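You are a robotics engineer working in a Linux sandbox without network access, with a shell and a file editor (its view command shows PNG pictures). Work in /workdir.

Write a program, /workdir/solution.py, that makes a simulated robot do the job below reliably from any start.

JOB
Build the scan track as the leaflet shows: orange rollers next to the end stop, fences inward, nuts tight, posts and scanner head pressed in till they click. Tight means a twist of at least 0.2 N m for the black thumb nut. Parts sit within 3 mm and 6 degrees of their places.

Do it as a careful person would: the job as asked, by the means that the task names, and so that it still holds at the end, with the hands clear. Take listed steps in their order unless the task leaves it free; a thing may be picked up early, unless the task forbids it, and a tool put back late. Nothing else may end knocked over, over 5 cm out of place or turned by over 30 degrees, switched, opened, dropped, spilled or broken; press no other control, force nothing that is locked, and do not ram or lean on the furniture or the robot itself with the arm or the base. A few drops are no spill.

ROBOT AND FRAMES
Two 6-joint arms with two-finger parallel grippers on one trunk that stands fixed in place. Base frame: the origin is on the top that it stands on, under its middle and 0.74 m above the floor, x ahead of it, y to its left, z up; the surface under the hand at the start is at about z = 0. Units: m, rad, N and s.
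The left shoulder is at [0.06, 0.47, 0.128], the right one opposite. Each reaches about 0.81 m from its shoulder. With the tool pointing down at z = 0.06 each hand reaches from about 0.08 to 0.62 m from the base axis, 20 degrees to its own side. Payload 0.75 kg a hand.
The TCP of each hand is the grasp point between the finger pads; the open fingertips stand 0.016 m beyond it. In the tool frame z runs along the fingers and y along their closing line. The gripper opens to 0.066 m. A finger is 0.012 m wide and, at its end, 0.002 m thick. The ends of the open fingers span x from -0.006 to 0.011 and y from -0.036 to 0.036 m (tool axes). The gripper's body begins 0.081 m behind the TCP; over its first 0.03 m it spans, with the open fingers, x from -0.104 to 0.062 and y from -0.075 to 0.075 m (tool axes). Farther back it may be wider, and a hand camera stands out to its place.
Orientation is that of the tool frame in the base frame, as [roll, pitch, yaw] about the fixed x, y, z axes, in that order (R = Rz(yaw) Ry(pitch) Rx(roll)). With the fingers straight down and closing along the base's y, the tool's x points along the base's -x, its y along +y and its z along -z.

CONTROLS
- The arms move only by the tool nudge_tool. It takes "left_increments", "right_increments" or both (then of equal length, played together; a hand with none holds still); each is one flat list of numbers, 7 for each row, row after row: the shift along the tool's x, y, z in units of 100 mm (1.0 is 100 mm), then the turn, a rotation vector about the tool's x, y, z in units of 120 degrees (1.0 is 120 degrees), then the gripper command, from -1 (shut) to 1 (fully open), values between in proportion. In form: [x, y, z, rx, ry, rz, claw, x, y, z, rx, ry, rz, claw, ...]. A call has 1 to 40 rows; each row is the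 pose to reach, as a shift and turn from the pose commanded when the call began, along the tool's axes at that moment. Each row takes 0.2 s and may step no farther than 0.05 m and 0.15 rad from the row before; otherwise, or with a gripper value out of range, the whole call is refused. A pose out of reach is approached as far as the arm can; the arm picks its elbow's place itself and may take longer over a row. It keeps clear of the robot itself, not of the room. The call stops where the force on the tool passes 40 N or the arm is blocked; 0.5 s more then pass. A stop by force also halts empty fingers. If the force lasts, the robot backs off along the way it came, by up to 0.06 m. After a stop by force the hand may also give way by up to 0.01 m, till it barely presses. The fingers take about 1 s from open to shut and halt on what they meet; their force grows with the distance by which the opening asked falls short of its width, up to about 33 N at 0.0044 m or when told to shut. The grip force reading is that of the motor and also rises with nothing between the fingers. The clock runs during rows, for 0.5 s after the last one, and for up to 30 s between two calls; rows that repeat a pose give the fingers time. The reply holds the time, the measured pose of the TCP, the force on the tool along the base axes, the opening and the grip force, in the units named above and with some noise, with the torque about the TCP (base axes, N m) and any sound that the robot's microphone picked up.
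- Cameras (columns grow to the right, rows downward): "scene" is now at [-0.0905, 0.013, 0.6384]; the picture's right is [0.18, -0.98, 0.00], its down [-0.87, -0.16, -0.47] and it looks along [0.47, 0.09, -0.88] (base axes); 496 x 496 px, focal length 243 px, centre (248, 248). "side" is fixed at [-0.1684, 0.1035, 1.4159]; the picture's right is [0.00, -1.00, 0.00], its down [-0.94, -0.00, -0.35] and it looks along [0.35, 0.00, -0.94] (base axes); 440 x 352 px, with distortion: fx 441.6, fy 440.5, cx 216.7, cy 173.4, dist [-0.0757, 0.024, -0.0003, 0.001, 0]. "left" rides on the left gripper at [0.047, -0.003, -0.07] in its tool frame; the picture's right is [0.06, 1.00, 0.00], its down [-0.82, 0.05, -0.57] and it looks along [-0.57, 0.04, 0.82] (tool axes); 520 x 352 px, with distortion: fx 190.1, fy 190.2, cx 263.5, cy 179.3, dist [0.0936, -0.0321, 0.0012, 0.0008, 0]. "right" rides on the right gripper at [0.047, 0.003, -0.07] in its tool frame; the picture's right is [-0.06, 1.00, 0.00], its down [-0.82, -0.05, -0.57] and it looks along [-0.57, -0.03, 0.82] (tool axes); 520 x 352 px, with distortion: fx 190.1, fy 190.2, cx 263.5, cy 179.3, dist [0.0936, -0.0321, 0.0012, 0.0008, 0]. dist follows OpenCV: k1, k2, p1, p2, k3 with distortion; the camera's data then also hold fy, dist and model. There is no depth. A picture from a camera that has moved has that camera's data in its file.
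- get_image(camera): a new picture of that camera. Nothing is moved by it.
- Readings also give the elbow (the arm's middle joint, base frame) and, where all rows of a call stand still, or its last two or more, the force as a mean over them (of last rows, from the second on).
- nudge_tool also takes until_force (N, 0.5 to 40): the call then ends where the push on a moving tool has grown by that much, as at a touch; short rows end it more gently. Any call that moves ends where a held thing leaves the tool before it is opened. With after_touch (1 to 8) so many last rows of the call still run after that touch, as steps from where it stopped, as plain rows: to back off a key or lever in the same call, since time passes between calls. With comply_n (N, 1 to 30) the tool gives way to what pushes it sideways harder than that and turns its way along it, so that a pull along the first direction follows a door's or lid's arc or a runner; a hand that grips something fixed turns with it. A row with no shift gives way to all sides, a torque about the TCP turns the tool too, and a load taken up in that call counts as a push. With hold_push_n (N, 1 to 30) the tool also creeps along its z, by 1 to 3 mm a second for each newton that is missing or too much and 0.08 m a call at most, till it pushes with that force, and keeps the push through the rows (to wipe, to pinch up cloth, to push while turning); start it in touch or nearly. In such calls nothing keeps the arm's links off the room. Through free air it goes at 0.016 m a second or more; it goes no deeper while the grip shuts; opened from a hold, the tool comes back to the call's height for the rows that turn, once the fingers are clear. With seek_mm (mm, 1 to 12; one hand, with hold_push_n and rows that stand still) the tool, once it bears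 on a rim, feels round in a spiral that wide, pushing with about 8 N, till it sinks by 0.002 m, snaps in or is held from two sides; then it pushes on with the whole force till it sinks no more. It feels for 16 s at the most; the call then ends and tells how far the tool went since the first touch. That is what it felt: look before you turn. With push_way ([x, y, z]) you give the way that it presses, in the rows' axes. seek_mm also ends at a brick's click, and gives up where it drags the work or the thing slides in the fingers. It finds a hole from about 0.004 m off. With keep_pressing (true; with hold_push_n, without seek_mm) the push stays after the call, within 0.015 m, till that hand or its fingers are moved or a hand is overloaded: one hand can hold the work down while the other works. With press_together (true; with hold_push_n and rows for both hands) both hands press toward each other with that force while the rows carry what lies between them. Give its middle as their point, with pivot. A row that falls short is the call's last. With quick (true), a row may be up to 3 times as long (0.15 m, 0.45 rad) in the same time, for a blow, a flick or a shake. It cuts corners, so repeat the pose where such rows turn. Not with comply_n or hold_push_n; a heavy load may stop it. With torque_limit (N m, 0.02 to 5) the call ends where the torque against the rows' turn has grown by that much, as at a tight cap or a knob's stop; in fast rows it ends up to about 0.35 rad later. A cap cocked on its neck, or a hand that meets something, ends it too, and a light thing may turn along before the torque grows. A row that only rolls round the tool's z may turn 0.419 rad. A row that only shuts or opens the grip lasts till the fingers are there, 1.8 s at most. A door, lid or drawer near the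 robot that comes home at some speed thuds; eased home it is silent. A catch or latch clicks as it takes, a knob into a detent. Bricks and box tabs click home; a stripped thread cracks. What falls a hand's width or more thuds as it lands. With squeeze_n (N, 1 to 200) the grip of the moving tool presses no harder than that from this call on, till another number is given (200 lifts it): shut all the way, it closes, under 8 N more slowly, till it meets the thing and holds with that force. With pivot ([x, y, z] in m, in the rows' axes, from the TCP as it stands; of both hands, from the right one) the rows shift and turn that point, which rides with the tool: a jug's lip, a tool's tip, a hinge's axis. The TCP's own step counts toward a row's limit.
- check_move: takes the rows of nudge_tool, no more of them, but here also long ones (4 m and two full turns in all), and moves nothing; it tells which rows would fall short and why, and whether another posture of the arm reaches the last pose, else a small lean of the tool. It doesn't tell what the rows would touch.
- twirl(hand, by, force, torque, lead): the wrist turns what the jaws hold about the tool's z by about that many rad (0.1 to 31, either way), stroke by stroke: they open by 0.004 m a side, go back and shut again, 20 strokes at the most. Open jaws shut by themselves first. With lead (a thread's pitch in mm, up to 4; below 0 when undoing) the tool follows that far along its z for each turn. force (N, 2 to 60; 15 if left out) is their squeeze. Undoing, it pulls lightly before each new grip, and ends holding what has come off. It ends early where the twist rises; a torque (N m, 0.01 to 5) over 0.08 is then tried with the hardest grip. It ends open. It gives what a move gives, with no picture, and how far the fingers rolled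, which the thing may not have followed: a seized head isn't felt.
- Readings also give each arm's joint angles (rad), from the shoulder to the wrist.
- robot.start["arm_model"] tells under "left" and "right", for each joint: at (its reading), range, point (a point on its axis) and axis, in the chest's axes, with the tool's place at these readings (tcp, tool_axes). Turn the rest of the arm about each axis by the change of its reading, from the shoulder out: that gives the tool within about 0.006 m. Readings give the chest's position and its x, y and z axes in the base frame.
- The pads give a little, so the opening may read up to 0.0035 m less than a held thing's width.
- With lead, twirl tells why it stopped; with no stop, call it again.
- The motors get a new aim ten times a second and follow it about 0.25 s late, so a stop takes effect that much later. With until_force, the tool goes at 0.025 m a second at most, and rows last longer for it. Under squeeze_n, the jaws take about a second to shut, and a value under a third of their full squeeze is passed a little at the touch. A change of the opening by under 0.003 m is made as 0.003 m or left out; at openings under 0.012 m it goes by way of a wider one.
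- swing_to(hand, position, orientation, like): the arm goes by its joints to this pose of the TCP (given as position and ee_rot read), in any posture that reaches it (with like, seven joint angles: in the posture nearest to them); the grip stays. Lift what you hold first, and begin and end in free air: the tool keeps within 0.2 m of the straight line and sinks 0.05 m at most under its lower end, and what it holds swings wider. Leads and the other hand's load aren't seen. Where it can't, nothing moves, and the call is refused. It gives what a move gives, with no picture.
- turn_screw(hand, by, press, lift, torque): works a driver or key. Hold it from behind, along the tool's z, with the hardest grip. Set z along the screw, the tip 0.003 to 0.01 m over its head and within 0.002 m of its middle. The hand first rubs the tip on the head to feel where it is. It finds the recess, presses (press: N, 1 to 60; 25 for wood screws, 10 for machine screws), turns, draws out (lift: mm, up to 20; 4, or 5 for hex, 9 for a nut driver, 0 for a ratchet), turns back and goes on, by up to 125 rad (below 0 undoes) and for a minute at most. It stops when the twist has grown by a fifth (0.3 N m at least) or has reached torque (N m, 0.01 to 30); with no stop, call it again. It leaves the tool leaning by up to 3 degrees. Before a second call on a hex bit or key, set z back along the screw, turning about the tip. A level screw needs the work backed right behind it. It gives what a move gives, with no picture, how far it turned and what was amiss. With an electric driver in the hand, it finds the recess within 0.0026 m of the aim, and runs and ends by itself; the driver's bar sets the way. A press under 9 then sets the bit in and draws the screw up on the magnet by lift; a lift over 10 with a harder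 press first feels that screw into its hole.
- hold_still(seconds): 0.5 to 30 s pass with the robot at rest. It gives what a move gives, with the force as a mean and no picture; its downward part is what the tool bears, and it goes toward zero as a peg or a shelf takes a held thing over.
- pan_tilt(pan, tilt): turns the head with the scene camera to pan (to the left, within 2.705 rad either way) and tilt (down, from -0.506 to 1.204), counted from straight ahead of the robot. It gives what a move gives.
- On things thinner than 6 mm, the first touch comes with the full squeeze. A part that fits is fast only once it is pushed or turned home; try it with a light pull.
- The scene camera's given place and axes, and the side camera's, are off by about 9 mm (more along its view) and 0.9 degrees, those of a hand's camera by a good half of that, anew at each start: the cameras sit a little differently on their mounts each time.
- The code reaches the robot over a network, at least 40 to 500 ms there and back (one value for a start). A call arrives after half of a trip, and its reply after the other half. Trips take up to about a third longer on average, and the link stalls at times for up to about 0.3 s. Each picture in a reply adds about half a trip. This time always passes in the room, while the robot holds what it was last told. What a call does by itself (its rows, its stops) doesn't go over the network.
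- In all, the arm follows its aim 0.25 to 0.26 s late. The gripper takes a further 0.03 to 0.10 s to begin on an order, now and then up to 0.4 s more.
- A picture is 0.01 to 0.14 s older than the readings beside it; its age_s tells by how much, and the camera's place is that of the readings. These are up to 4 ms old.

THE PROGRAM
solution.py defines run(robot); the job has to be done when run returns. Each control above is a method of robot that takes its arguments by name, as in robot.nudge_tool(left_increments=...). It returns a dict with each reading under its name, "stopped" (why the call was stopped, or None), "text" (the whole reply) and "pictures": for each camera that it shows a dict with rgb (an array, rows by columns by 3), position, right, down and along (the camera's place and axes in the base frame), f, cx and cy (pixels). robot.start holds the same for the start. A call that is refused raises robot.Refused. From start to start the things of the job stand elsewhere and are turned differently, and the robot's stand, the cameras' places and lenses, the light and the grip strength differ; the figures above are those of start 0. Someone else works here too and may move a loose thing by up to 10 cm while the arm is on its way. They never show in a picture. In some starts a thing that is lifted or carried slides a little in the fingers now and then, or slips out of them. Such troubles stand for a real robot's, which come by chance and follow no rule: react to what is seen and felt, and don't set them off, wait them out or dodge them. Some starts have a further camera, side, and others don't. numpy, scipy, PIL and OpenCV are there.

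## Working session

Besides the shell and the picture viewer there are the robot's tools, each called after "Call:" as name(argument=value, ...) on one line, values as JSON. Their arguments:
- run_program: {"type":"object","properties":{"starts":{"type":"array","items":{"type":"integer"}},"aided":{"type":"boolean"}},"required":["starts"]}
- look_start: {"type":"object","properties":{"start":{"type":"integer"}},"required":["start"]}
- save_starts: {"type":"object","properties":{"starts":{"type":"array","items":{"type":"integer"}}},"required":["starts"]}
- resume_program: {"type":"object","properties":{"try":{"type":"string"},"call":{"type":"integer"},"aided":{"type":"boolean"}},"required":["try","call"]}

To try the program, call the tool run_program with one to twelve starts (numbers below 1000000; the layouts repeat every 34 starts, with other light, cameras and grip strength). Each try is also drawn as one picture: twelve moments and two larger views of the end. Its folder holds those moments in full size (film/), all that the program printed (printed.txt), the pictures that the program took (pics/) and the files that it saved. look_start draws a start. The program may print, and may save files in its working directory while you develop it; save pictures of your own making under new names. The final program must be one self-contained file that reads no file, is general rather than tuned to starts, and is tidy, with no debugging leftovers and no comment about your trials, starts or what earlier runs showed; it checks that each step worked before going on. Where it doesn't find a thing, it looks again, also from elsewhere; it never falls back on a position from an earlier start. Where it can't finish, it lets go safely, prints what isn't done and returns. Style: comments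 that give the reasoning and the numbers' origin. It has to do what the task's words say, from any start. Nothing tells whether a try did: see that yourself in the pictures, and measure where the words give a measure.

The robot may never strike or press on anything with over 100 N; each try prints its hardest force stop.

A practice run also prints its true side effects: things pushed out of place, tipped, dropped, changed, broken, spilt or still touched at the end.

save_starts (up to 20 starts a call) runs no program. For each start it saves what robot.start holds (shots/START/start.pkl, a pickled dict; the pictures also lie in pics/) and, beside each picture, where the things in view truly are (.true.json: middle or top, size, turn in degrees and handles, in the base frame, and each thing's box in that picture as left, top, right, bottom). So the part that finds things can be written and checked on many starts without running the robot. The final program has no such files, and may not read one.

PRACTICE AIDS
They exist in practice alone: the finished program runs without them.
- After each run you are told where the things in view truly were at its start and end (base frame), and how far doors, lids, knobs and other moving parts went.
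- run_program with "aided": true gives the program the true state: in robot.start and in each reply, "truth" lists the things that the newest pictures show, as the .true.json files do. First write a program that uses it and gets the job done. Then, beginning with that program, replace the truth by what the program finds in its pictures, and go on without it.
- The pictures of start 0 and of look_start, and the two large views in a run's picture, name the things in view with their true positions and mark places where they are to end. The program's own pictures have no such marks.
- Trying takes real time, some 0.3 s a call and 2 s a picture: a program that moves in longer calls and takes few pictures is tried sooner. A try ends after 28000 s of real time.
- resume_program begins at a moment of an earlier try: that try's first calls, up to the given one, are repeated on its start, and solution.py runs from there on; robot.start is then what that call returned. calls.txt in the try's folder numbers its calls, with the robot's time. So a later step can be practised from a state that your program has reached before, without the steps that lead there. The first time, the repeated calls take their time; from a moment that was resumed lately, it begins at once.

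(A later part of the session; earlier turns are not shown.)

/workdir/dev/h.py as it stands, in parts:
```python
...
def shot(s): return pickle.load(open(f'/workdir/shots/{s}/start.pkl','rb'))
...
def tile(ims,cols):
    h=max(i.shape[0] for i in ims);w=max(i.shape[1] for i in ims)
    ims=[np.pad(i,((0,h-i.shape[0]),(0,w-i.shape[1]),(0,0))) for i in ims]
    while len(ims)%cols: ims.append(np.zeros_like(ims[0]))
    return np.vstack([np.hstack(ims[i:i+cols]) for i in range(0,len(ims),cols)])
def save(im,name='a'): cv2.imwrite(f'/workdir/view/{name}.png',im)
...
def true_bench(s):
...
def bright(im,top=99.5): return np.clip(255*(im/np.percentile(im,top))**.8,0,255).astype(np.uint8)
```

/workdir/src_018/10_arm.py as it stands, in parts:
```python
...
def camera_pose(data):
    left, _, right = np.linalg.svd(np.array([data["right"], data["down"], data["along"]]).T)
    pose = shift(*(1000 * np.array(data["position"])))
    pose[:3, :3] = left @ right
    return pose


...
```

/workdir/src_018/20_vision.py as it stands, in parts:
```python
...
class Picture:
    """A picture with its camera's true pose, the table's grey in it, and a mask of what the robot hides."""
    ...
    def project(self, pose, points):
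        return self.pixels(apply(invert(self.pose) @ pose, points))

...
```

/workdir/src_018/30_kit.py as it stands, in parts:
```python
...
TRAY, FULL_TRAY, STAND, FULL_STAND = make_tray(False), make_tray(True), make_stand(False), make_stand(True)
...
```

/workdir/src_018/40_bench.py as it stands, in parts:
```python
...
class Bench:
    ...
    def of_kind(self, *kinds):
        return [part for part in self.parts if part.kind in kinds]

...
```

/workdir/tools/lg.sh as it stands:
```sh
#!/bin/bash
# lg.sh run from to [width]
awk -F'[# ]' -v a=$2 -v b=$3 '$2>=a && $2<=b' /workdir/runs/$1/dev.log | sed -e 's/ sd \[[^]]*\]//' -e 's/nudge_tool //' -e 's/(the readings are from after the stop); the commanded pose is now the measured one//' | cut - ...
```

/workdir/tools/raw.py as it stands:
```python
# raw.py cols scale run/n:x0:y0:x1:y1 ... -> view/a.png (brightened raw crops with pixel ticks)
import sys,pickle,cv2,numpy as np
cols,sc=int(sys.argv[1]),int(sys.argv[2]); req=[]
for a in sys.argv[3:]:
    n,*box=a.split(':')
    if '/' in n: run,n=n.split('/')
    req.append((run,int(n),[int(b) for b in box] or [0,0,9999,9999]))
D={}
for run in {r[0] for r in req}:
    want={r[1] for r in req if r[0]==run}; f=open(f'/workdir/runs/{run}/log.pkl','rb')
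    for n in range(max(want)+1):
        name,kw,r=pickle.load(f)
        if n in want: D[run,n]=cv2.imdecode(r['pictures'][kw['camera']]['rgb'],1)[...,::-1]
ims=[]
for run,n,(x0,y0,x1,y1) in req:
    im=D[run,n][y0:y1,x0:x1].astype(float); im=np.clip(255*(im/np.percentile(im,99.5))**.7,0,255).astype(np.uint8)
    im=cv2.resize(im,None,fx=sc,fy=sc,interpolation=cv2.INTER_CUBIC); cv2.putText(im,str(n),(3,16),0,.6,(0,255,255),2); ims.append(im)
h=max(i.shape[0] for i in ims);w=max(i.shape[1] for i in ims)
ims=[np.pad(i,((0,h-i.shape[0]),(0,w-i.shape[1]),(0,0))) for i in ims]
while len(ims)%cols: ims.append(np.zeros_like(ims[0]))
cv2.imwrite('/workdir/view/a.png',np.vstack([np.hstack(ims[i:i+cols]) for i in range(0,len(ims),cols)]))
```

```bash
cd /workdir && cat src/60_job.py
```

```text
# ----------------------------------------------------------------------------------- the job

CONTACT = 6.0           # N; joint friction alone reads up to about 4
HARDEST_PUSH = 34.0     # N; a push fit takes up to 25, and a call stops at 40
TIGHT = 0.40            # N m: the 0.2 asked for, 0.1 of the wrist's friction, and a margin
NUT_TRAVEL, NUT_PITCH = 8.4, 1.25       # from where a nut rests on its stud down to the rail; per turn
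# Where a blocked part is tried next: on a sunflower spiral. Its chamfers catch it from about 2 mm off.
PECKS = [(0, 0)] + [0.85 * np.sqrt(k) * np.array([np.cos(2.4 * k), np.sin(2.4 * k)]) for k in range(17)]


def sits(part, place):
    """A part that is caught on an edge stands 10 mm or more too high there; pictures tell heights to 2 mm."""
    kind = part.kind
    misses = apply(part.pose, kind.probes) - apply(place.pose @ kind.alike, kind.probes)
    misses = misses[norm(misses).max(1).argmin()]
    log('  misfit %.1f %.1f' % (norm(misses[:, :2]).max(), misses[:, Z].max()))
    return norm(misses[:, :2]).max() < 4.5 and misses[:, Z].max() < 5.5 + kind.proud


def height_left(part):
    """How far a part that stands in its seat still has to go down."""
    if part.kind is NUT:
        return max(NUT_TRAVEL - NUT_PITCH * part.rolled / (2 * np.pi), 0.5)
    return np.clip(part.pose[Z, 3] - part.seat.pose[Z, 3], 0, part.kind.proud + 1)


class Job:
    def __init__(self, robot):
        self.bench = Bench(robot)
        self.seats = []         # those still to fill, in the leaflet's order
        self.trying = None      # the part and the move under way

    # Looking

    def see(self, picture, part, near, wide, slides):
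        """Measure a part near its known pose, searching wider if need be; False if the picture does not show it."""
        kind, others = part.kind, self.bench.others(part)
        fit = measure(picture, kind, part.pose, near, others)
        if fit.support.min() < 0.4:
            # A wide search always finds some edges, so what it finds has to be clearly better.
            other = measure(picture, kind, part.pose, wide, others, slides)
            if other.support.mean() > fit.support.mean() + 0.05 and other.score > kind.least_fit + 0.08:
                fit = other
        if fit.score < kind.least_fit:
            return False
        part.update(fit.pose)
        return True

    def see_carrier(self, picture, carrier):
        """Measuring what a part rests on, or is to, takes out what error the arm has in this posture."""
        if not carrier or carrier.kind is TRAY:     # the tray's notched walls are only roughly modelled
            return
        self.see_carrier(picture, carrier.carrier)
        deviations = STEADY if carrier.kind is FRAME else carrier.doubt
        fit = measure(picture, carrier.kind, carrier.pose, doubt(carrier.pose, *deviations), self.bench.others(carrier))
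        if fit.score > carrier.kind.least_fit:
            carrier.update(fit.pose)
        elif fit.points > 80 and fit.support.mean() < 0.26 and not carrier.carrier:
            self.bench.lose(carrier)
            raise Trouble(f"the {carrier.kind.name} is not where it was")

    def see_lying(self, arm, part):
        picture = self.bench.picture(arm.hand)
        self.see_carrier(picture, part.carrier)
        seen = self.see(picture, part, doubt(part.pose, *part.doubt), doubt(part.pose, *ASKEW), part.kind.slides)
        if part.seat:       # then its carrier tells best where it is
            part.update(part.seat.pose @ shift(z=height_left(part)))
        elif not seen:
            self.bench.lose(part)
            raise Trouble(f"a {part.kind.name} is not where it was")

    def see_held(self, arm, part, carrier):
        """Measure a part in the fingers, which fix it well only along their closing line: it may slide and swivel."""
        if not arm.grips(part.kind.width):
            raise Trouble(f"the {part.kind.name} has left the fingers")
        picture = self.bench.picture(arm.hand)
        self.see_carrier(picture, carrier)
        axes = np.kron(np.eye(2), part.local[:3, :3].T)
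        axes[:3, 3:] = part.local[:3, :3].T @ np.cross(part.local[:3, 3], np.eye(3))
        deviations = np.array([(2, 0.8, 2, 1, 3, 0.8), (7, 1.5, 7, 2.5, 12, 2.5)]) * np.repeat([1, DEG], 3)
        sinkings = np.outer(np.arange(-30, 0, 3), part.pose[Z, :3])
        return self.see(picture, part, *[axes @ np.diag(each ** 2) @ axes.T for each in deviations], sinkings)

    # Picking and placing

    def reach_for(self, part, choose):
        """Bring the open fingers around a part by the move that choose() plans, looking at it twice on the way."""
        for _ in range(4):
            move = choose()
            if not move:
                raise Trouble(f"no hand can reach the {part.kind.name} as needed")
            log('PLAN', part.kind.name, move.arm.hand, 'cost %.1f' % move.cost, 'final', move.goal in self.seats, show(part.pose @ move.pick), move.goal and show(move.goal.pose @ move.drop))
            arm, planned = move.arm, part.pose @ move.pick
            self.trying = part, move
            arm.opening = OPEN
            self.bench.travel(arm, arm.solve(planned @ shift(z=-STAND_OFF))[0])
            self.see_lying(arm, part)
            change = step_between(planned, part.pose @ move.pick)
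            if norm(change[:3]) > 12 or norm(change[3:]) > 6 * DEG:
                continue
            arm.settle(part.pose @ move.pick @ shift(z=-36), within=2.5, tries=2)
            self.see_lying(arm, part)
            if apart(planned, part.pose @ move.pick) > 15:
                arm.glide(arm.pose @ shift(z=-24))
                continue
            arm.opening = move.opening
            for back in (24, 10, 0):
                miss = arm.settle(part.pose @ move.pick @ shift(z=-back), within=1.5, tries=2)
                log('  pick', back, miss, arm.force)
            return move
        raise Trouble(f"the {part.kind.name} does not stay put")

    def pick(self, part, move):
        arm, kind = move.arm, part.kind
        arm.set_fingers(0)
        log('  closed', '%.1f' % arm.gap, arm.reply[arm.hand + '_finger_force'], show6(step_between(part.pose @ move.pick, arm.pose)), arm.force)
        if not arm.grips(kind.width):
            raise Trouble(f"the fingers missed the {kind.name}")
        part.origin = Part(kind, part.pose, part.carrier)
        part.put(arm.pose @ invert(move.grasp), arm)
        if not arm.glide(raised(arm.pose, lift_from(kind, part.origin.carrier)), learn=False):
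            raise Trouble(f"the {kind.name} could not be lifted: {arm.stopped}")
        log('  lifted', '%.1f' % arm.gap, arm.force)

    def lower(self, part, arm, tool, touch):
        """Lower a part in steps short enough to press only lightly on what it meets; gives how it lies from its goal."""
        probes = apply(part.local, part.kind.probes)
        arm.settle(raised(tool, touch + 9), probes, tries=1)
        miss = arm.settle(raised(tool, touch + 4), probes, within=1.0, tries=3)
        log('  over', miss, arm.force)
        for height in np.arange(touch, -12, -4.0):
            free = arm.glide(raised(tool, height), learn=False)
            if not arm.grips(part.kind.width):
                raise Trouble(f"the {part.kind.name} has left the fingers")
            miss = ((arm.pose - tool) @ part.local)[:3, 3]
            log('  down %.1f' % height, miss, arm.force)
            if not free or arm.force[Z] > CONTACT + 3 * (miss[Z] > 3) or miss[Z] - height > 8:
                break
        return miss

    def insert(self, part, arm, goal):
        """Lower a held part into its goal, anew and a little aside while it is blocked. A nut only meets its stud."""
        kind, clicks, unseen = part.kind, arm.clicks, 0
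        touch = kind.first_touch if goal.carrier else 0
        for offset in PECKS:
            unseen += not self.see_held(arm, part, goal.carrier)
            if unseen > 2:
                raise Trouble(f"the {kind.name} is not seen in the fingers")
            tools = goal.pose @ kind.alike @ invert(part.local)
            tool = shift(*offset) @ tools[norm(step_between(arm.pose, tools)[:, 3:]).argmin()]
            miss = self.lower(part, arm, tool, touch)
            part.fast = bool(kind.pressed) and arm.clicks > clicks
            if part.fast or (not goal.carrier and miss[Z] < 6):
                return
            if goal.carrier and kind is NUT:
                if norm(miss[:2]) < 2 and miss[Z] < touch + 3 and self.start_thread(part, arm):
                    return
            elif miss[Z] < (touch + kind.proud) / 2:
                self.see_held(arm, part, goal.carrier)
                # What is pressed in sticks already, and lifting it again would take its carrier along.
                if sits(part, goal) or (kind.pressed and part.pose[Z, 3] < goal.pose[Z, 3] + touch - 6):
                    return
            if not arm.glide(raised(arm.pose, max(touch + 12 - miss[Z], 5)), learn=False):
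                raise Trouble(f"the {kind.name} could not be lifted again: {arm.stopped}")
            arm.fix_aim()
        raise Trouble(f"the {kind.name} does not go into its place")

    def withdraw(self, arm):
        arm.glide(arm.pose @ shift(z=-30), learn=False)
        arm.opening = OPEN
        arm.glide(arm.pose @ shift(z=30 - STAND_OFF))

    def deliver(self, part, move):
        """Carry a held part to the move's goal and leave it there."""
        arm, goal, kind = move.arm, move.goal, part.kind
        self.bench.travel(arm, arm.solve(raised(goal.pose @ move.drop, lift_from(kind, goal.carrier)))[0])
        self.insert(part, arm, goal)
        arm.relax()
        arm.set_fingers(kind.width + kind.spare)
        part.put(goal.pose, goal.carrier)
        part.doubt = JUST_SEEN
        if goal in self.seats:
            part.update(raised(goal.pose, NUT_TRAVEL if kind is NUT else kind.proud))
            part.seat = goal if kind is NUT or part.fast else None      # the pull or the click has shown it
        self.withdraw(arm)

    def fit(self, part, seat):
        """Bring a part to its seat, by way of another place if no one grasp will do."""
        for _ in range(3):
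            move = self.reach_for(part, lambda: plan(self.bench, part, seat))
            self.pick(part, move)
            self.deliver(part, move)
            if not part.seat:
                self.see_lying(move.arm, part)
                part.seat = seat if move.goal is seat and sits(part, seat) else None
            if part.seat:
                log('RESULT', part.kind.name, show6(step_between(seat.pose, part.pose)))
                return
        raise Trouble(f"the {part.kind.name} does not sit in its seat")

    # Fastening

    def free_roll(self, arm):
        """The wrist's widest range about its angle over which the hand's body stays clear."""
        wrists = np.arange(-2.8, 2.81, 0.1)
        joints = np.c_[np.tile(arm.joints[:5], (len(wrists), 1)), wrists]
        room = self.bench.obstacles().clearance(*arm_balls(arm, joints, HAND_BALLS))
        blocked = wrists[room < min(10, np.interp(arm.joints[5], wrists, room) - 2)]
        return (blocked[blocked < arm.joints[5]].max(initial=-2.9) + 0.1, blocked[blocked > arm.joints[5]].min(initial=2.9) - 0.1)

    def start_thread(self, part, arm):
        """Give the nut its first turn; True if a light pull then shows that the stud holds it."""
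        first = arm.joints[5]
        arm.press(4 - arm.force[Z])
        arm.roll(self.free_roll(arm)[1], torque_limit=0.25)
        part.rolled, start = arm.joints[5] - first, arm.pose
        log('  first turn %.2f' % part.rolled, arm.force, '%.2f' % arm.twist)
        for height in (3, 6, 9):
            arm.glide(raised(start, height), learn=False)
            log('  pull', height, '%.1f' % (arm.pose[Z, 3] - start[Z, 3]), arm.force)
            if arm.pose[Z, 3] > start[Z, 3] + 3:
                arm.glide(raised(start, 10), learn=False)
                arm.roll(first)
                return False
            if arm.force[Z] < -CONTACT - 1:
                break
        return True

    def screw_down(self, part, arm, hold):
        """Turn a nut in long strokes till the twist rises, then in small steps till it is tight."""
        first, last = self.free_roll(arm)
        for _ in range(int(60 / (last - first)) + 4):
            arm.fix_aim()
            arm.roll(first)
            joints = arm.solve(part.seat.pose @ shift(z=height_left(part)) @ hold)[0]
            miss = arm.settle(arm.tool(np.r_[joints[:5], first]), within=1.2, tries=3)
            if norm(miss) > 5:
                raise Trouble("the hand does not come to rest around a nut")
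            arm.set_fingers(NUT.width)
            arm.set_fingers(0)
            log('  regrip', miss, '%.1f' % arm.gap, arm.force)
            if not arm.grips(NUT.width):
                raise Trouble("the fingers missed a nut on its stud")
            # A stop takes effect a quarter of a second late, so near the rail the strokes slow down.
            # They then also leave the wrist room to tighten.
            end, step = (last, 0.41) if height_left(part) > 2.2 else (last - 0.15 * (last - first), 0.15)
            free = arm.roll(end, step, torque_limit=0.2)
            part.rolled += arm.joints[5] - first
            log('  stroke %.1f' % part.rolled, free, '%.2f' % arm.twist, '%.1f' % arm.gap, arm.force)
            # Before it has come most of the way, a nut that will not turn is not on the rail.
            part.fast = not free and self.tighten(arm, last) and height_left(part) < 0.4 * NUT_TRAVEL
            if part.fast:
                return
            if not free:
                arm.relax()     # after a stop the arm hangs on the nut, and would sag when it lets go
            arm.set_fingers(NUT.width + NUT.spare)
        raise Trouble("a nut does not come tight")

    def tighten(self, arm, last):
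        """On the rail, a nut takes 1.15 N m more for each rad, so a step adds 0.06; a weak grip slips a little early."""
        twists = [0] * 8
        while len(twists) < 28 and arm.aim[5] < last + 0.1 and arm.roll(arm.aim[5] + 0.05):
            twists.append(arm.twist)
            log('  tighten %.3f %.2f' % (arm.joints[5], arm.twist), '%.1f' % arm.gap)
            if np.mean(twists[-2:]) > TIGHT or np.mean(twists[-8:]) > TIGHT - 0.07:
                return True
        return False

    def press_home(self, part, arm):
        """Push a part that stands in its seat, harder and harder, until it clicks."""
        clicks, start = arm.clicks, arm.pose
        if part.kind.pressed.width:
            arm.set_fingers(0)
        arm.glide(raised(start, -3), learn=False)
        for _ in range(20):
            slid = arm.pose[:3, 3] - start[:3, 3]
            log('  press', slid, arm.force, '%.1f' % arm.gap)
            slipped = norm(slid[:2]) > 5 or slid[Z] < -8 - part.kind.proud
            if arm.clicks > clicks or arm.force[Z] > HARDEST_PUSH or slipped or not arm.press(4):
                break
        part.fast = arm.clicks > clicks
        if not part.fast:
            raise Trouble(f"the {part.kind.name} did not click")

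    def fasten(self, part):
        move = self.reach_for(part, lambda: plan_fastening(self.bench, part))
        if part.kind is NUT:
            self.screw_down(part, move.arm, move.pick)
        else:
            self.press_home(part, move.arm)
        move.arm.relax()
        move.arm.set_fingers(move.opening)
        self.withdraw(move.arm)

    # The whole, and what to do when a step fails

    def set_down(self, part, arm):
        spoilt = []
        while len(spoilt) < 3 and arm.grips(part.kind.width):
            arm.glide(raised(arm.pose, 20), learn=False)
            move = plan_set_down(self.bench, part, arm, spoilt)
            if not move:
                break
            log('SET DOWN', part.kind.name, 'cost %.1f' % move.cost, show(move.goal.pose))
            try:
                return self.deliver(part, move)
            except Trouble as trouble:
                log('TROUBLE setting down', trouble)
                spoilt.append(move.goal)
                if part.carrier is not arm:
                    return

    def clear_hands(self):
        """After a trouble, leave both hands empty, open and clear of the work."""
        for arm in self.bench.arms:
            part = self.bench.held_by(arm)
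            if part:
                self.set_down(part, arm)
            if part and part.carrier is arm:
                # With no place to be had, it is lowered onto whatever lies below, and then looked for.
                while arm.grips(part.kind.width) and arm.force[Z] < CONTACT + 3 and arm.pose[Z, 3] > FINGERTIP + 4:
                    if not arm.glide(raised(arm.pose, -5), learn=False):
                        break
                self.bench.lose(part)
            if arm.opening < OPEN:
                arm.relax()
                arm.set_fingers(max(arm.opening, arm.gap + 12))
                self.withdraw(arm)

    def attempt(self, action, *arguments):
        for count in itertools.count(1):
            try:
                self.clear_hands()
                return action(*arguments)
            except Trouble as trouble:
                log('TROUBLE', trouble)
                if count == 7:
                    raise
                print(f"{trouble}; trying again")
            if self.trying:
                part, move = self.trying
                part.failures.append((move.arm, move.grasp))
            self.trying = None

    def fill(self, seat):
        search(self.bench)
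        parts = self.bench.of_kind(seat.kind)
        part = next((part for part in parts if part.seat is seat), None)
        if not part:
            loose = [part for part in parts if not part.seat]
            moves = [plan(self.bench, part, seat) for part in loose]
            part = loose[np.argmin([move.cost if move else np.inf for move in moves])]
            self.fit(part, seat)
        if (part.kind is NUT or part.kind.pressed) and not part.fast:
            self.fasten(part)
        part.put(seat.pose, seat.carrier)
        self.trying = None

    def prepare(self):
        calibrate(self.bench)
        search(self.bench)
        for kind, base, poses in STEPS:
            carrier = self.bench.of_kind(base)[0]
            seats = [Part(kind, carrier.pose @ pose, carrier) for pose in poses]
            # The seats far from the parts come first, while the hand can still lean in over the near ones.
            self.seats += sorted(seats, key=lambda seat: -apart(seat.pose, self.bench.of_kind(kind)[0].pose))

    def build(self):
        while self.seats:
            checkpoint(self, self.seats[0].kind.name)
            self.attempt(self.fill, self.seats[0])
            self.seats.pop(0)

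    def stand_clear(self):
        for arm in self.bench.arms:
            self.bench.park(arm)


def run(robot):
    job = Job(robot)
    try:
        job.attempt(job.prepare)
        job.build()
        print("the scan track is built")
    except Trouble as trouble:
        print(f"stopped: {trouble}. Not done:", ", ".join(seat.kind.name for seat in job.seats) or "all steps")
    try:
        job.attempt(job.stand_clear)
    except Trouble as trouble:
        print(f"the hands are not clear: {trouble}")
```

```bash
cd /workdir && cat src/90_dev.py dev/h.py; ls dev tools runs
```

```text
# ================================================================ development hooks (not in the final file)
import pickle, os, time, sys, traceback, glob
np.set_printoptions(suppress=True, precision=2, linewidth=200)
DEV = dict(n=0, base=0, pics=0, draw=True, t0=time.time(), depth=0, out='dbg', log='dev.log')
KINDS = {name: value for name, value in list(globals().items()) if isinstance(value, Kind)}


def show(T):
    return '(%.1f %.1f %.1f|yaw %.1f tilt %.1f)' % (*T[:3, 3], np.degrees(np.arctan2(T[1, 0], T[0, 0])), np.degrees(np.arccos(np.clip(T[2, 2], -1, 1))))


def show6(s):
    return '[%.1f %.1f %.1f|%.1f %.1f %.1f]' % (*s[:3], *np.degrees(s[3:]))


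def log(*a):
    with open(DEV['log'], 'a') as f:
        print('#%d' % DEV['n'], *a, file=f)


class Logged:
    def __init__(self, robot):
        self._r, self.start, self.Refused = robot, robot.start, robot.Refused
        self._f = open('log.pkl', 'wb')
        pickle.dump(('start', None, robot.start), self._f)

    def __getattr__(self, name):
        def call(**kw):
            DEV['n'] += 1
            try:
                r = getattr(self._r, name)(**kw)
            except self.Refused as e:
                log('REFUSED', name, e)
                pickle.dump((name, kw, str(e)), self._f)
                raise
            s = dict(r)
            if s.get('pictures'):
                s['pictures'] = {c: dict(p, rgb=cv2.imencode('.png', p['rgb'])[1]) for c, p in s['pictures'].items()}
            pickle.dump((name, kw, s), self._f)
            self._f.flush()
            if r.get('stopped'):
                log('STOPPED', name, r['stopped'])
            extra = [l for l in r.get('text', '').splitlines() if 'joints allow a turn' not in l and not l.startswith(('stops so far', 'stopped in', 'left_', 'right_', 't:', 'chest', 'head pan'))]
            if extra and name != 'get_image':
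                log('TEXT', name, ' | '.join(extra))
            return r
        return call


_measure, _detect = measure, detect


def overlay(picture, kind, prior, fit, others):
    k = 2
    im = picture.rgb.copy()
    im[picture.hidden] = im[picture.hidden] // 2 + np.array([25, 0, 25], np.uint8)
    im = cv2.resize(np.ascontiguousarray(im[..., ::-1]), None, fx=k, fy=k, interpolation=cv2.INTER_CUBIC)
    for pose, col in ((prior, (255, 0, 255)), (fit.pose, (0, 255, 0))):
        for u, v in Outline(picture, kind.shape, pose, others).pixels:
            x, y = int(round((u + .5) * k - .5)), int(round((v + .5) * k - .5))
            im[y:y + 1 + (col[1] > 0), x:x + 1 + (col[1] > 0)] = col
    cv2.putText(im, '#%d %s %.2f' % (DEV['n'], kind.name, fit.score), (5, 20), 0, 0.7, (0, 255, 255), 2)
    os.makedirs(DEV['out'], exist_ok=True)
    name = '%s/%04d_%s' % (DEV['out'], DEV['n'], kind.name.split()[-1])
    name += '_%d' % len(glob.glob(name + '*'))
    cv2.imwrite(name + '.jpg', im, [cv2.IMWRITE_JPEG_QUALITY, 92])


def measure(picture, kind, prior, covariance, others=(), slides=()):
    fit = _measure(picture, kind, prior, covariance, others, slides)
    if not DEV['depth']:
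        names = {id(k.shape): n for n, k in KINDS.items()}
        with open('cases.pkl', 'ab') as f:
            pickle.dump(dict(n=DEV['n'], kind=names[id(kind.shape)], camera=picture.pose, hidden=cv2.imencode('.png', picture.hidden.astype(np.uint8))[1], grey=picture.grey,
                             prior=prior, covariance=covariance, others=[(names[id(a)], b) for a, b in others], slide=slides, pose=fit.pose, support=fit.support, by=sys._getframe(2).f_code.co_name), f)
        sd = np.sqrt(np.diag(np.linalg.inv(fit.information + np.linalg.inv(covariance))))
        log('  fit', kind.name, show(fit.pose), 'moved', show6(step_between(prior, fit.pose)), 'sd', show6(sd), 'score %.2f' % fit.score, fit.support, 'col %.2f' % colour_score(picture, kind, fit.pose))
        if DEV['draw']:
            overlay(picture, kind, prior, fit, others)
    return fit


def detect(picture, kind, count, allowed, others=()):
    DEV['depth'] += 1
    fits = _detect(picture, kind, count, allowed, others)
    DEV['depth'] -= 1
    log('  detect', kind.name, count, *['%s %.2f' % (show(f.pose), f.score) for f in fits])
    return fits


class Saver(pickle.Pickler):
    def persistent_id(self, obj):
        if isinstance(obj, Kind):
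            return next(n for n, k in KINDS.items() if k is obj)
        if isinstance(obj, Logged) or obj is DEV.get('robot', self):
            return 'robot'
        if isinstance(obj, type) and obj.__name__ in ('Arm', 'Part', 'Bench', 'Shape', 'Job', 'Move', 'Site'):
            return 'class ' + obj.__name__


class Loader(pickle.Unpickler):
    def persistent_load(self, pid):
        return DEV['robot'] if pid == 'robot' else globals()[pid[6:]] if pid.startswith('class ') else KINDS[pid]


def checkpoint(obj, tag=''):
    os.makedirs('ck', exist_ok=True)
    with open('ck/%04d.pkl' % DEV['n'], 'wb') as f:
        Saver(f).dump(obj)
    log('CHECKPOINT', tag, 'real %.0f s' % (time.time() - DEV['t0']))


def restore(path):
    DEV['n'] = int(os.path.basename(path)[:4])
    return Loader(open(path, 'rb')).load()


_run = globals().get('run')


def run(robot):
    robot = DEV['robot'] = Logged(robot)
    try:
        globals().get('experiment', _run)(robot)
    except Exception:
        log(traceback.format_exc())
        print(traceback.format_exc()[-500:])
    log('END real %.0f s' % (time.time() - DEV['t0']))
import glob,pickle,json,sys,time,os
import numpy as np,cv2
np.set_printoptions(suppress=True,precision=2,linewidth=200)
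for _p in sorted(glob.glob('/workdir/src/[0-8]*.py')): exec(compile(open(_p).read(),_p,'exec'),globals())
sys.path.insert(0,'/workdir/dev')
from lay import things
class Fake:
    class Refused(Exception): pass
    def __init__(s,start): s.start=start
def shot(s): return pickle.load(open(f'/workdir/shots/{s}/start.pkl','rb'))
def canvas(pic,scale=3,hide=False):
    im=pic.rgb.copy()
    if hide: im[pic.hidden]=im[pic.hidden]//2+np.array([60,0,60],np.uint8)
    return cv2.resize(np.ascontiguousarray(im[...,::-1]),None,fx=scale,fy=scale,interpolation=cv2.INTER_CUBIC)
def dots(im,px,scale=3,col=(0,255,0),r=1):
    for u,v in px:
        x,y=int(round((u+.5)*scale-.5)),int(round((v+.5)*scale-.5))
        if 0<=x<im.shape[1] and 0<=y<im.shape[0]: im[y:y+r,x:x+r]=col
def draw(im,pic,kind,pose,scale=3,col=(0,255,0),others=(),r=2):
    dots(im,Outline(pic,kind.shape,pose,others).pixels,scale,col,r)
def crop(im,scale,x0,y0,x1,y1): return im[y0*scale:y1*scale,x0*scale:x1*scale]
def tile(ims,cols):
    h=max(i.shape[0] for i in ims);w=max(i.shape[1] for i in ims)
    ims=[np.pad(i,((0,h-i.shape[0]),(0,w-i.shape[1]),(0,0))) for i in ims]
    while len(ims)%cols: ims.append(np.zeros_like(ims[0]))
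    return np.vstack([np.hstack(ims[i:i+cols]) for i in range(0,len(ims),cols)])
def save(im,name='a'): cv2.imwrite(f'/workdir/view/{name}.png',im)
def yaw_of(T): return np.degrees(np.arctan2(T[1,0],T[0,0]))
def show(T): return '(%.1f %.1f %.1f | yaw %.1f tilt %.1f)'%(*T[:3,3],yaw_of(T),np.degrees(np.arccos(np.clip(T[2,2],-1,1))))
def load_log(run):
    f=open(glob.glob(f'/workdir/runs/{run}/log.pkl')[0],'rb'); L=[]
    while True:
        try: L.append(pickle.load(f))
        except EOFError: break
    for name,kw,r in L[1:]:
        if isinstance(r,dict):
            for p in (r.get('pictures') or {}).values(): p['rgb']=cv2.imdecode(p['rgb'],1)
    return L
class Loader(pickle.Unpickler):
    def persistent_load(s,pid): return None if pid=='robot' else globals()[pid[6:]] if pid.startswith('class ') else globals()[pid]
def load_ck(run,n=None):
    fs=sorted(glob.glob(f'/workdir/runs/{run}/ck/*.pkl'))
    if n is not None: fs=[f for f in fs if int(os.path.basename(f)[:4])<=n]
    return Loader(open(fs[-1],'rb')).load()
class One:
    def __init__(s,r,start=None): s.r=r; s.start=start
    def get_image(s,camera): return s.r
def pic_at(L,n,bench):
    bench.robot=One(L[n][2],L[0][2]); cam=L[n][1]['camera']
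    r=next(L[k][2] for k in range(n,-1,-1) if isinstance(L[k][2],dict) and 'left_position' in L[k][2])
    for a in bench.arms: a.clicks=0; a.read(r)
    return bench.picture(cam)
def true_bench(s):
    b=Bench(Fake(shot(s))); T=things(s); P=lambda t,z=0:shift(*(1000*np.array(t['centre'][:2])),z)@turn(Z,t['yaw']*DEG)
    for a in b.arms: a.joints=a.parking.copy()
    g=lambda n:[t for t in T if n in t['name']]
    b.parts.append(Part(FRAME,P(g('frame')[0],5)))
    ro=np.array([t['centre'][:2] for t in g('roller')])*1000; tray=Part(TRAY,shift(ro[:,0].min()+138,ro[0,1])); b.parts.append(tray)
    for t in g('roller'): b.parts.append(Part(ORANGE if 'brake' in t['name'] else STEEL,shift(*(1000*np.array(t['centre'])))@turn(Z,np.pi/2),tray))
    st=Part(STAND,shift(ro[:,0].min()+193,ro[0,1]-620)); b.parts.append(st)
    for y in STAND_PLACES: b.parts.append(Part(POST if y else HEAD,st.pose@shift(0,y,STAND_TOP),st))
    for k,n in((STOP,'end stop'),(RAIL,'rail'),(BEAM,'beam'),(NUT,'nut')):
        for t in g(n): b.parts.append(Part(k,P(t)))
    b.parts.append(Part(LEAFLET,shift(ro[:,0].min()+320,max(ro[0,1]-315,-68))@turn(Y,30.5*DEG)))
    return b
def load_cases(run,keep=lambda c:True):
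    C=[]
    with open(f'/workdir/runs/{run}/cases.pkl','rb') as f:
        while True:
            try: C.append(pickle.load(f))
            except EOFError: break
    C=[c for c in C if keep(c)]; want={c['n'] for c in C}; D={}
    with open(f'/workdir/runs/{run}/log.pkl','rb') as f:
        n=-1
        while True:
            try: name,kw,r=pickle.load(f); n+=1
            except EOFError: break
            if n in want: D[n]=r['pictures'][kw['camera']]
    for c in C: c['data']=D[c['n']]; c['run']=run
    return C
def case_pic(c):
    p=Picture(dict(c['data'],rgb=cv2.imdecode(c['data']['rgb'],1)),c['camera'],c['grey']); p.hidden=cv2.imdecode(c['hidden'],0)>0
    return p,globals()[c['kind']],[(globals()[a].shape,b) for a,b in c['others']]
def firsts(C):
    seen=set(); return [c for c in C if not((c['n'],c['kind']) in seen or seen.add((c['n'],c['kind'])))]
def s6(s): return '[%.1f %.1f %.1f|%.1f %.1f %.1f]'%(*s[:3],*np.degrees(s[3:]))
def bright(im,top=99.5): return np.clip(255*(im/np.percentile(im,top))**.8,0,255).astype(np.uint8)
dev:
C5.pkl
Ts.pkl
Ts2.pkl
base0.py
cal.pkl
col.py
e_cal.py
e_late.py
e_nut.py
e_post.py
e_self.py
e_tight.py
exp8.py
f1.py
f2.py
fr1.py
fr2.py
fr3.py
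h.py
k1.py
k2.py
k3.py
k4.py
k5.py
k6.py
kin0.py
lay.py
m1.py
m2.py
m3.py
t1.py
t2.py
t3.py
t4.py
t5.py
t5b.py
t_body.py
t_c.py
t_carrier.py
t_cases.py
t_det.py
t_gamma.py
t_held.py
t_lag.py
t_nut.py
t_plan.py
t_post.py
t_rail.py
t_shape.py
t_shape2.py
t_thr.py
t_tight.py
t_zero.py
vis0.py

runs:
003_start0
004_start0
005_start0
006_start16
006_start5
006_start8
007_start0
008_start0
009_start0
009_start19
009_start2
009_start23
010_start0
010_start2
011_start0
011_start5
011_start8
012_start8
013_start0
013_start5
013_start8
014_start0
014_start5
014_start8
015_start0
015_start2
015_start5
015_start8
016_start8
017_start1
017_start10
017_start26
017_start3
017_start31
017_start50
017_start53
017_start9
018_start12
018_start14
018_start24
018_start27
018_start30
018_start32
018_start33
018_start35
018_start4
018_start65
018_start7
018_start87
019_start0

tools:
calls.py
crop.py
dbg.py
lg.sh
mont.py
raw.py
up.py
```

```bash
cd /workdir && python3 tools/raw.py 3 1.3 018_start7/884 018_start7/886 018_start7/888 018_start32/940 018_start32/942 018_start32/944 && tools/lg.sh 018_start7 876 900 200
```

```text
Traceback (most recent call last):
  File "/workdir/tools/raw.py", line 3, in <module>
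    cols,sc=int(sys.argv[1]),int(sys.argv[2]); req=[]
                             ~~~^^^^^^^^^^^^^
ValueError: invalid literal for int() with base 10: '1.3'
```

View /workdir/view/a.png

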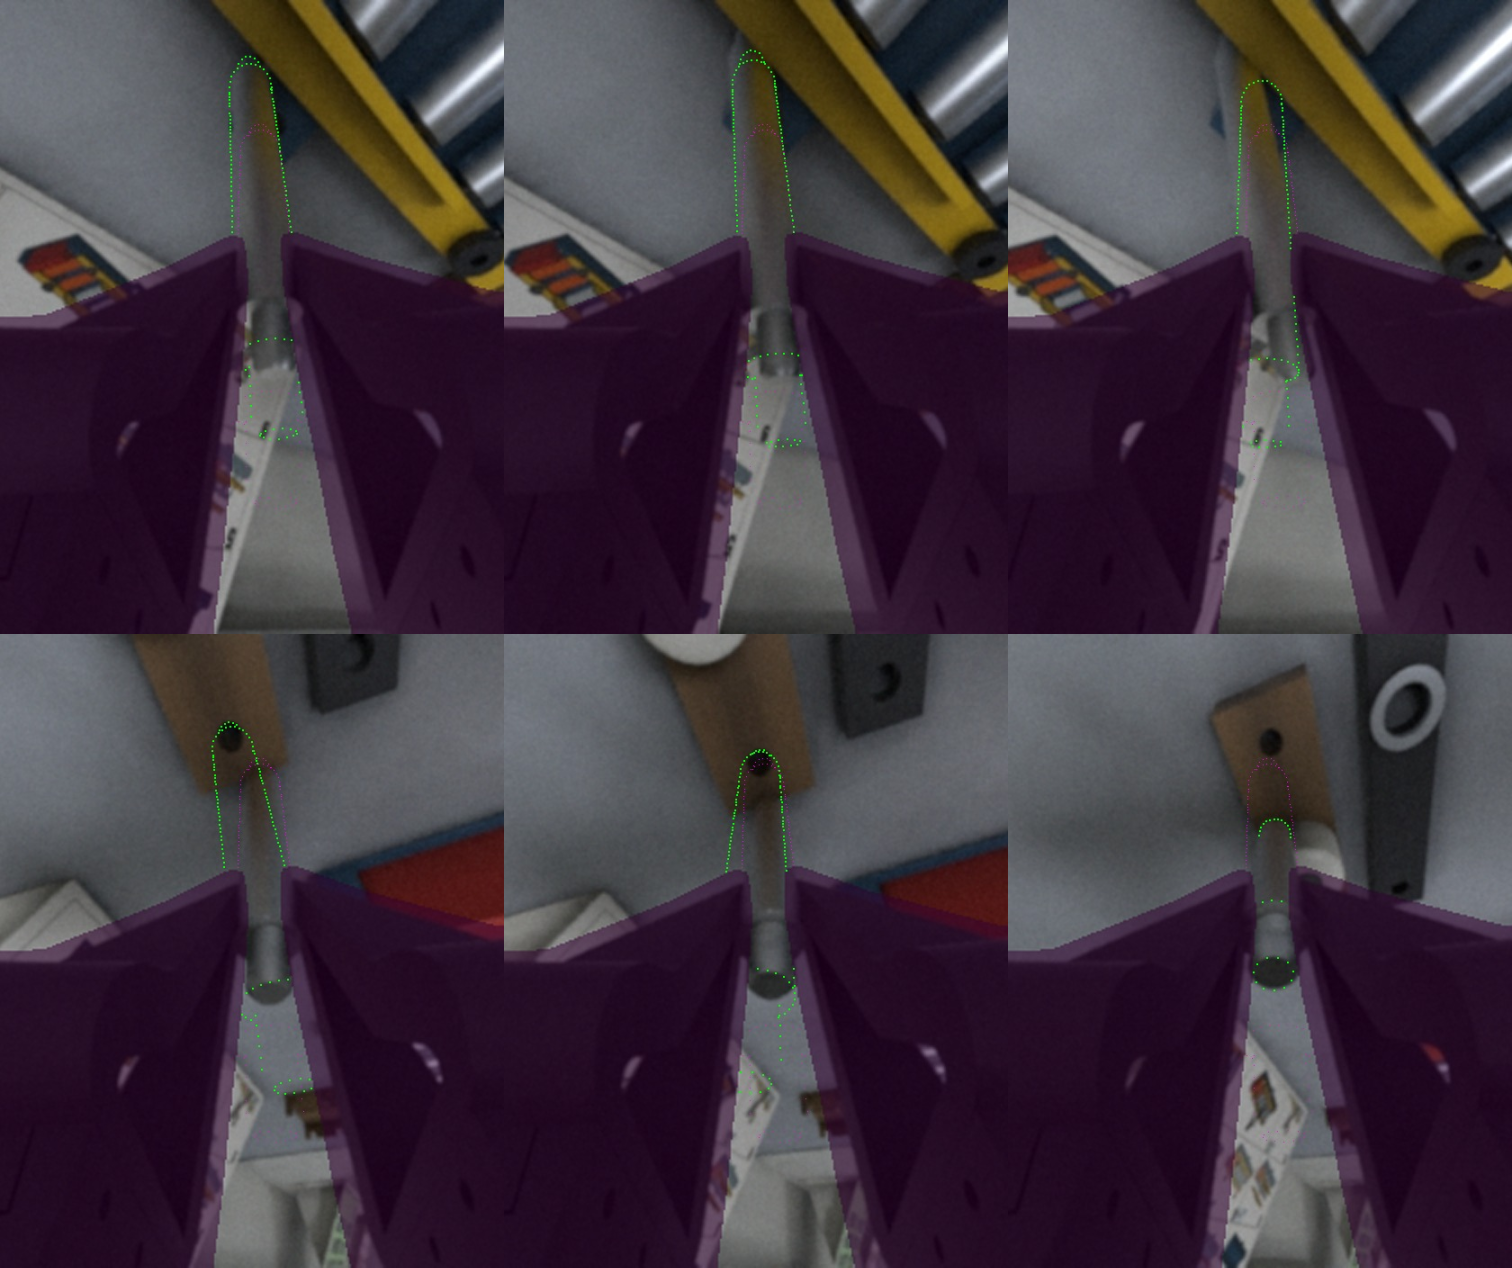

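```bash
cd /workdir && cat tools/raw.py tools/lg.sh; python3 tools/raw.py 3 1 018_start7/884 018_start7/886 018_start7/888 018_start32/940 018_start32/942 018_start32/944 && tools/lg.sh 018_start7 876 900 200
```

```text
# raw.py cols scale run/n:x0:y0:x1:y1 ... -> view/a.png (brightened raw crops with pixel ticks)
import sys,pickle,cv2,numpy as np
cols,sc=int(sys.argv[1]),int(sys.argv[2]); req=[]
for a in sys.argv[3:]:
    n,*box=a.split(':')
    if '/' in n: run,n=n.split('/')
    req.append((run,int(n),[int(b) for b in box] or [0,0,9999,9999]))
D={}
for run in {r[0] for r in req}:
    want={r[1] for r in req if r[0]==run}; f=open(f'/workdir/runs/{run}/log.pkl','rb')
    for n in range(max(want)+1):
        name,kw,r=pickle.load(f)
        if n in want: D[run,n]=cv2.imdecode(r['pictures'][kw['camera']]['rgb'],1)[...,::-1]
ims=[]
for run,n,(x0,y0,x1,y1) in req:
    im=D[run,n][y0:y1,x0:x1].astype(float); im=np.clip(255*(im/np.percentile(im,99.5))**.7,0,255).astype(np.uint8)
    im=cv2.resize(im,None,fx=sc,fy=sc,interpolation=cv2.INTER_CUBIC); cv2.putText(im,str(n),(3,16),0,.6,(0,255,255),2); ims.append(im)
h=max(i.shape[0] for i in ims);w=max(i.shape[1] for i in ims)
ims=[np.pad(i,((0,h-i.shape[0]),(0,w-i.shape[1]),(0,0))) for i in ims]
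while len(ims)%cols: ims.append(np.zeros_like(ims[0]))
cv2.imwrite('/workdir/view/a.png',np.vstack([np.hstack(ims[i:i+cols]) for i in range(0,len(ims),cols)]))
#!/bin/bash
# lg.sh run from to [width]
awk -F'[# ]' -v a=$2 -v b=$3 '$2>=a && $2<=b' /workdir/runs/$1/dev.log | sed -e 's/ sd \[[^]]*\]//' -e 's/nudge_tool //' -e 's/(the readings are from after the stop); the commanded pose is now the measured one//' | cut -c1-${4:-170}
#876   down -8.0 [-0.9   0.85  0.3 ] [-3.2  0.  13.2]
#877   fit frame (334.4 8.8 4.8|yaw -92.4 tilt 0.2) moved [-0.1 -0.0 0.1|0.0 0.0 0.0] score 0.49 [0.61 0.49 0.59] col 0.10
#877   fit beam (336.0 24.4 147.3|yaw 177.8 tilt 0.8) moved [-0.0 0.1 0.1|0.4 0.4 -0.1] score 0.53 [0.53 0.62 0.41] col 0.36
#877   misfit 1.0 2.3
#882   fit frame (334.7 8.5 4.6|yaw -92.4 tilt 0.2) moved [0.4 0.3 -0.1|-0.0 -0.0 -0.0] score 0.44 [0.44 0.46 0.49] col 0.06
#882   fit beam (335.9 24.2 146.9|yaw -2.1 tilt 0.1) moved [0.2 0.6 0.3|0.0 -0.3 0.3] score 0.57 [0.64 0.57 0.64] col 0.57
#882   misfit 1.1 0.8
#882 RESULT beam [0.2 0.6 0.3|0.0 -0.3 0.3]
#882 CHECKPOINT scanner head real 2033 s
#882 PLAN scanner head right cost 2.5 final True (465.8 -334.8 38.8|yaw -90.8 tilt 164.7) (335.1 22.6 181.4|yaw -122.4 tilt 165.1)
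#884   fit stand (466.4 -333.9 -0.2|yaw -0.7 tilt 0.2) moved [0.7 -0.5 -0.2|-0.1 -0.0 0.1] score 0.52 [0.52 0.56 0.57] col 0.58
#884   fit scanner head (466.8 -348.5 18.0|yaw -0.7 tilt 0.3) moved [0.6 -14.6 -1.7|-0.0 0.0 0.0] score 0.12 [0.17 0.12 0.12] col 0.00
#884   fit scanner head (467.2 -343.4 9.3|yaw -0.8 tilt 2.4) moved [0.9 -9.5 -10.5|1.8 -1.6 -0.0] score 0.22 [0.24 0.22 0.25] col 0.00
#884 TROUBLE a scanner head is not where it was
#886   fit scanner head (468.3 -335.1 20.0|yaw -0.7 tilt 2.7) moved [1.9 -1.1 0.2|0.4 2.4 -0.0] score 0.19 [0.34 0.19 0.27] col 0.00
#886   detect scanner head 1
#888   fit scanner head (465.0 -330.1 20.3|yaw -0.7 tilt 1.1) moved [-1.5 3.8 0.5|-1.2 0.2 0.0] score 0.20 [0.26 0.2  0.27] col 0.00
#888   detect scanner head 1
#890   fit scanner head (464.1 -333.1 19.5|yaw -0.7 tilt 1.1) moved [-2.4 0.8 -0.3|-0.6 -1.2 0.0] score 0.21 [0.3  0.21 0.28] col 0.00
#890   detect scanner head 1
#893   detect scanner head 1
#895   detect scanner head 1
#897   detect scanner head 1
#899   detect scanner head 1
#900   detect scanner head 1
```

View /workdir/view/a.png

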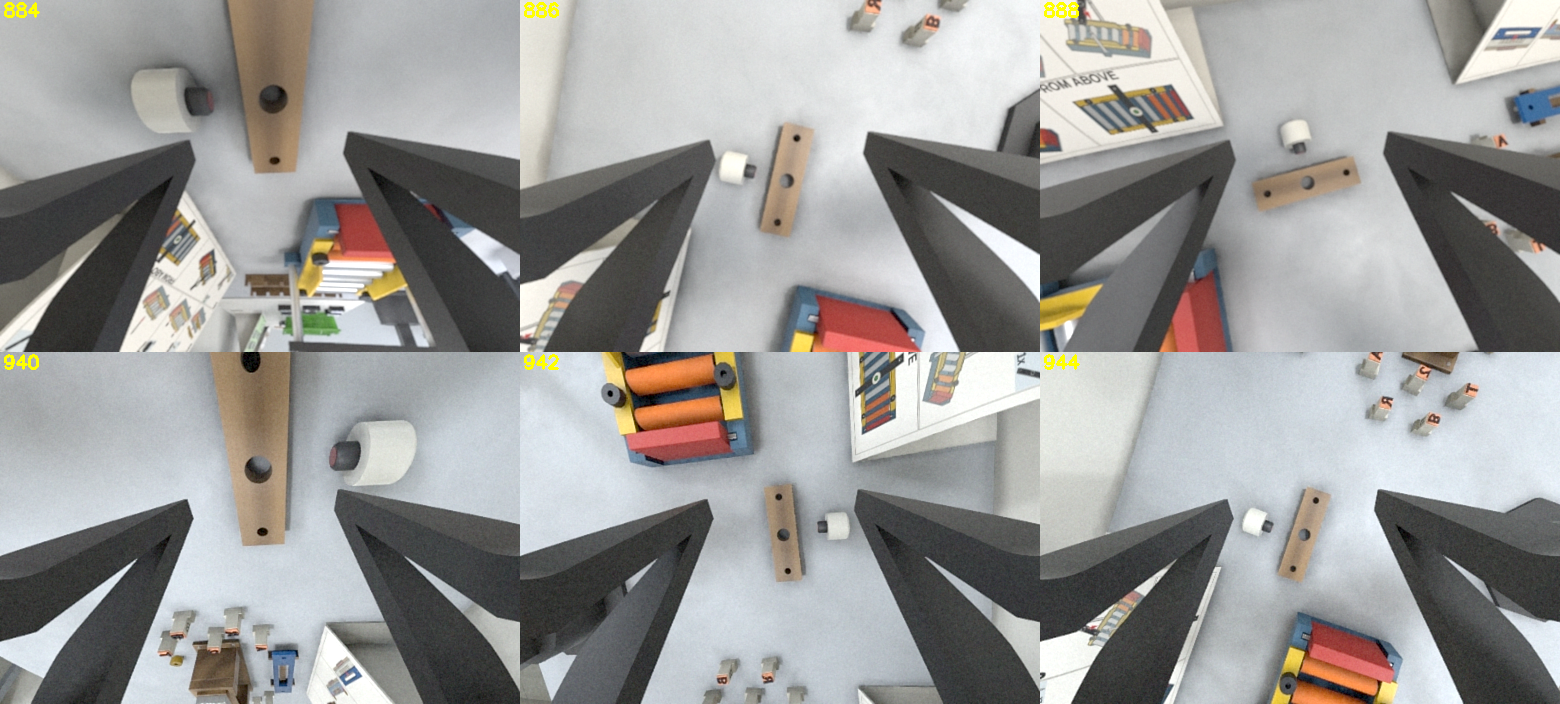

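```bash
cd /workdir && cat > dev/t_stand0.py <<'E'
from h import *
ims=[]
for s in range(34):
    b=true_bench(s); st=b.of_kind(STAND)[0]
    d=shot(s)['pictures']['scene']; p=Picture(d,camera_pose(d))
    u,v=p.project(st.pose,np.array([[20,0,30.]]))[0].astype(int)
    im=np.pad(p.rgb,((50,50),(50,50),(0,0)))[v+50-32:v+50+32,u+50-32:u+50+32]
    im=cv2.resize(bright(im[...,::-1].astype(float)),None,fx=3,fy=3,interpolation=cv2.INTER_CUBIC); cv2.putText(im,str(s),(3,16),0,.6,(0,255,255),2); ims.append(im)
save(tile(ims,8))
E
python3 dev/t_stand0.py 2>&1 || PYTHONPATH=dev python3 dev/t_stand0.py; cat runs/018_start7/printed.txt | tail -20; ls runs/018_start7 runs/018_start7/film
```

```text
a nut is not where it was; trying again
a scanner head is not where it was; trying again
a scanner head was not found; trying again
a scanner head was not found; trying again
a scanner head was not found; trying again
a scanner head was not found; trying again
a scanner head was not found; trying again
stopped: a scanner head was not found. Not done: scanner head
runs/018_start7:
calls.txt
cases.pkl
ck
dbg
dev.log
film
film.png
log.pkl
pics
printed.txt
solution.py

runs/018_start7/film:
00_0s.png
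01_108s.png
02_227s.png
03_559s.png
04_949s.png
05_1312s.png
06_1505s.png
07_1641s.png
08_1714s.png
09_1766s.png
10_1835s.png
11_1886s.png
```

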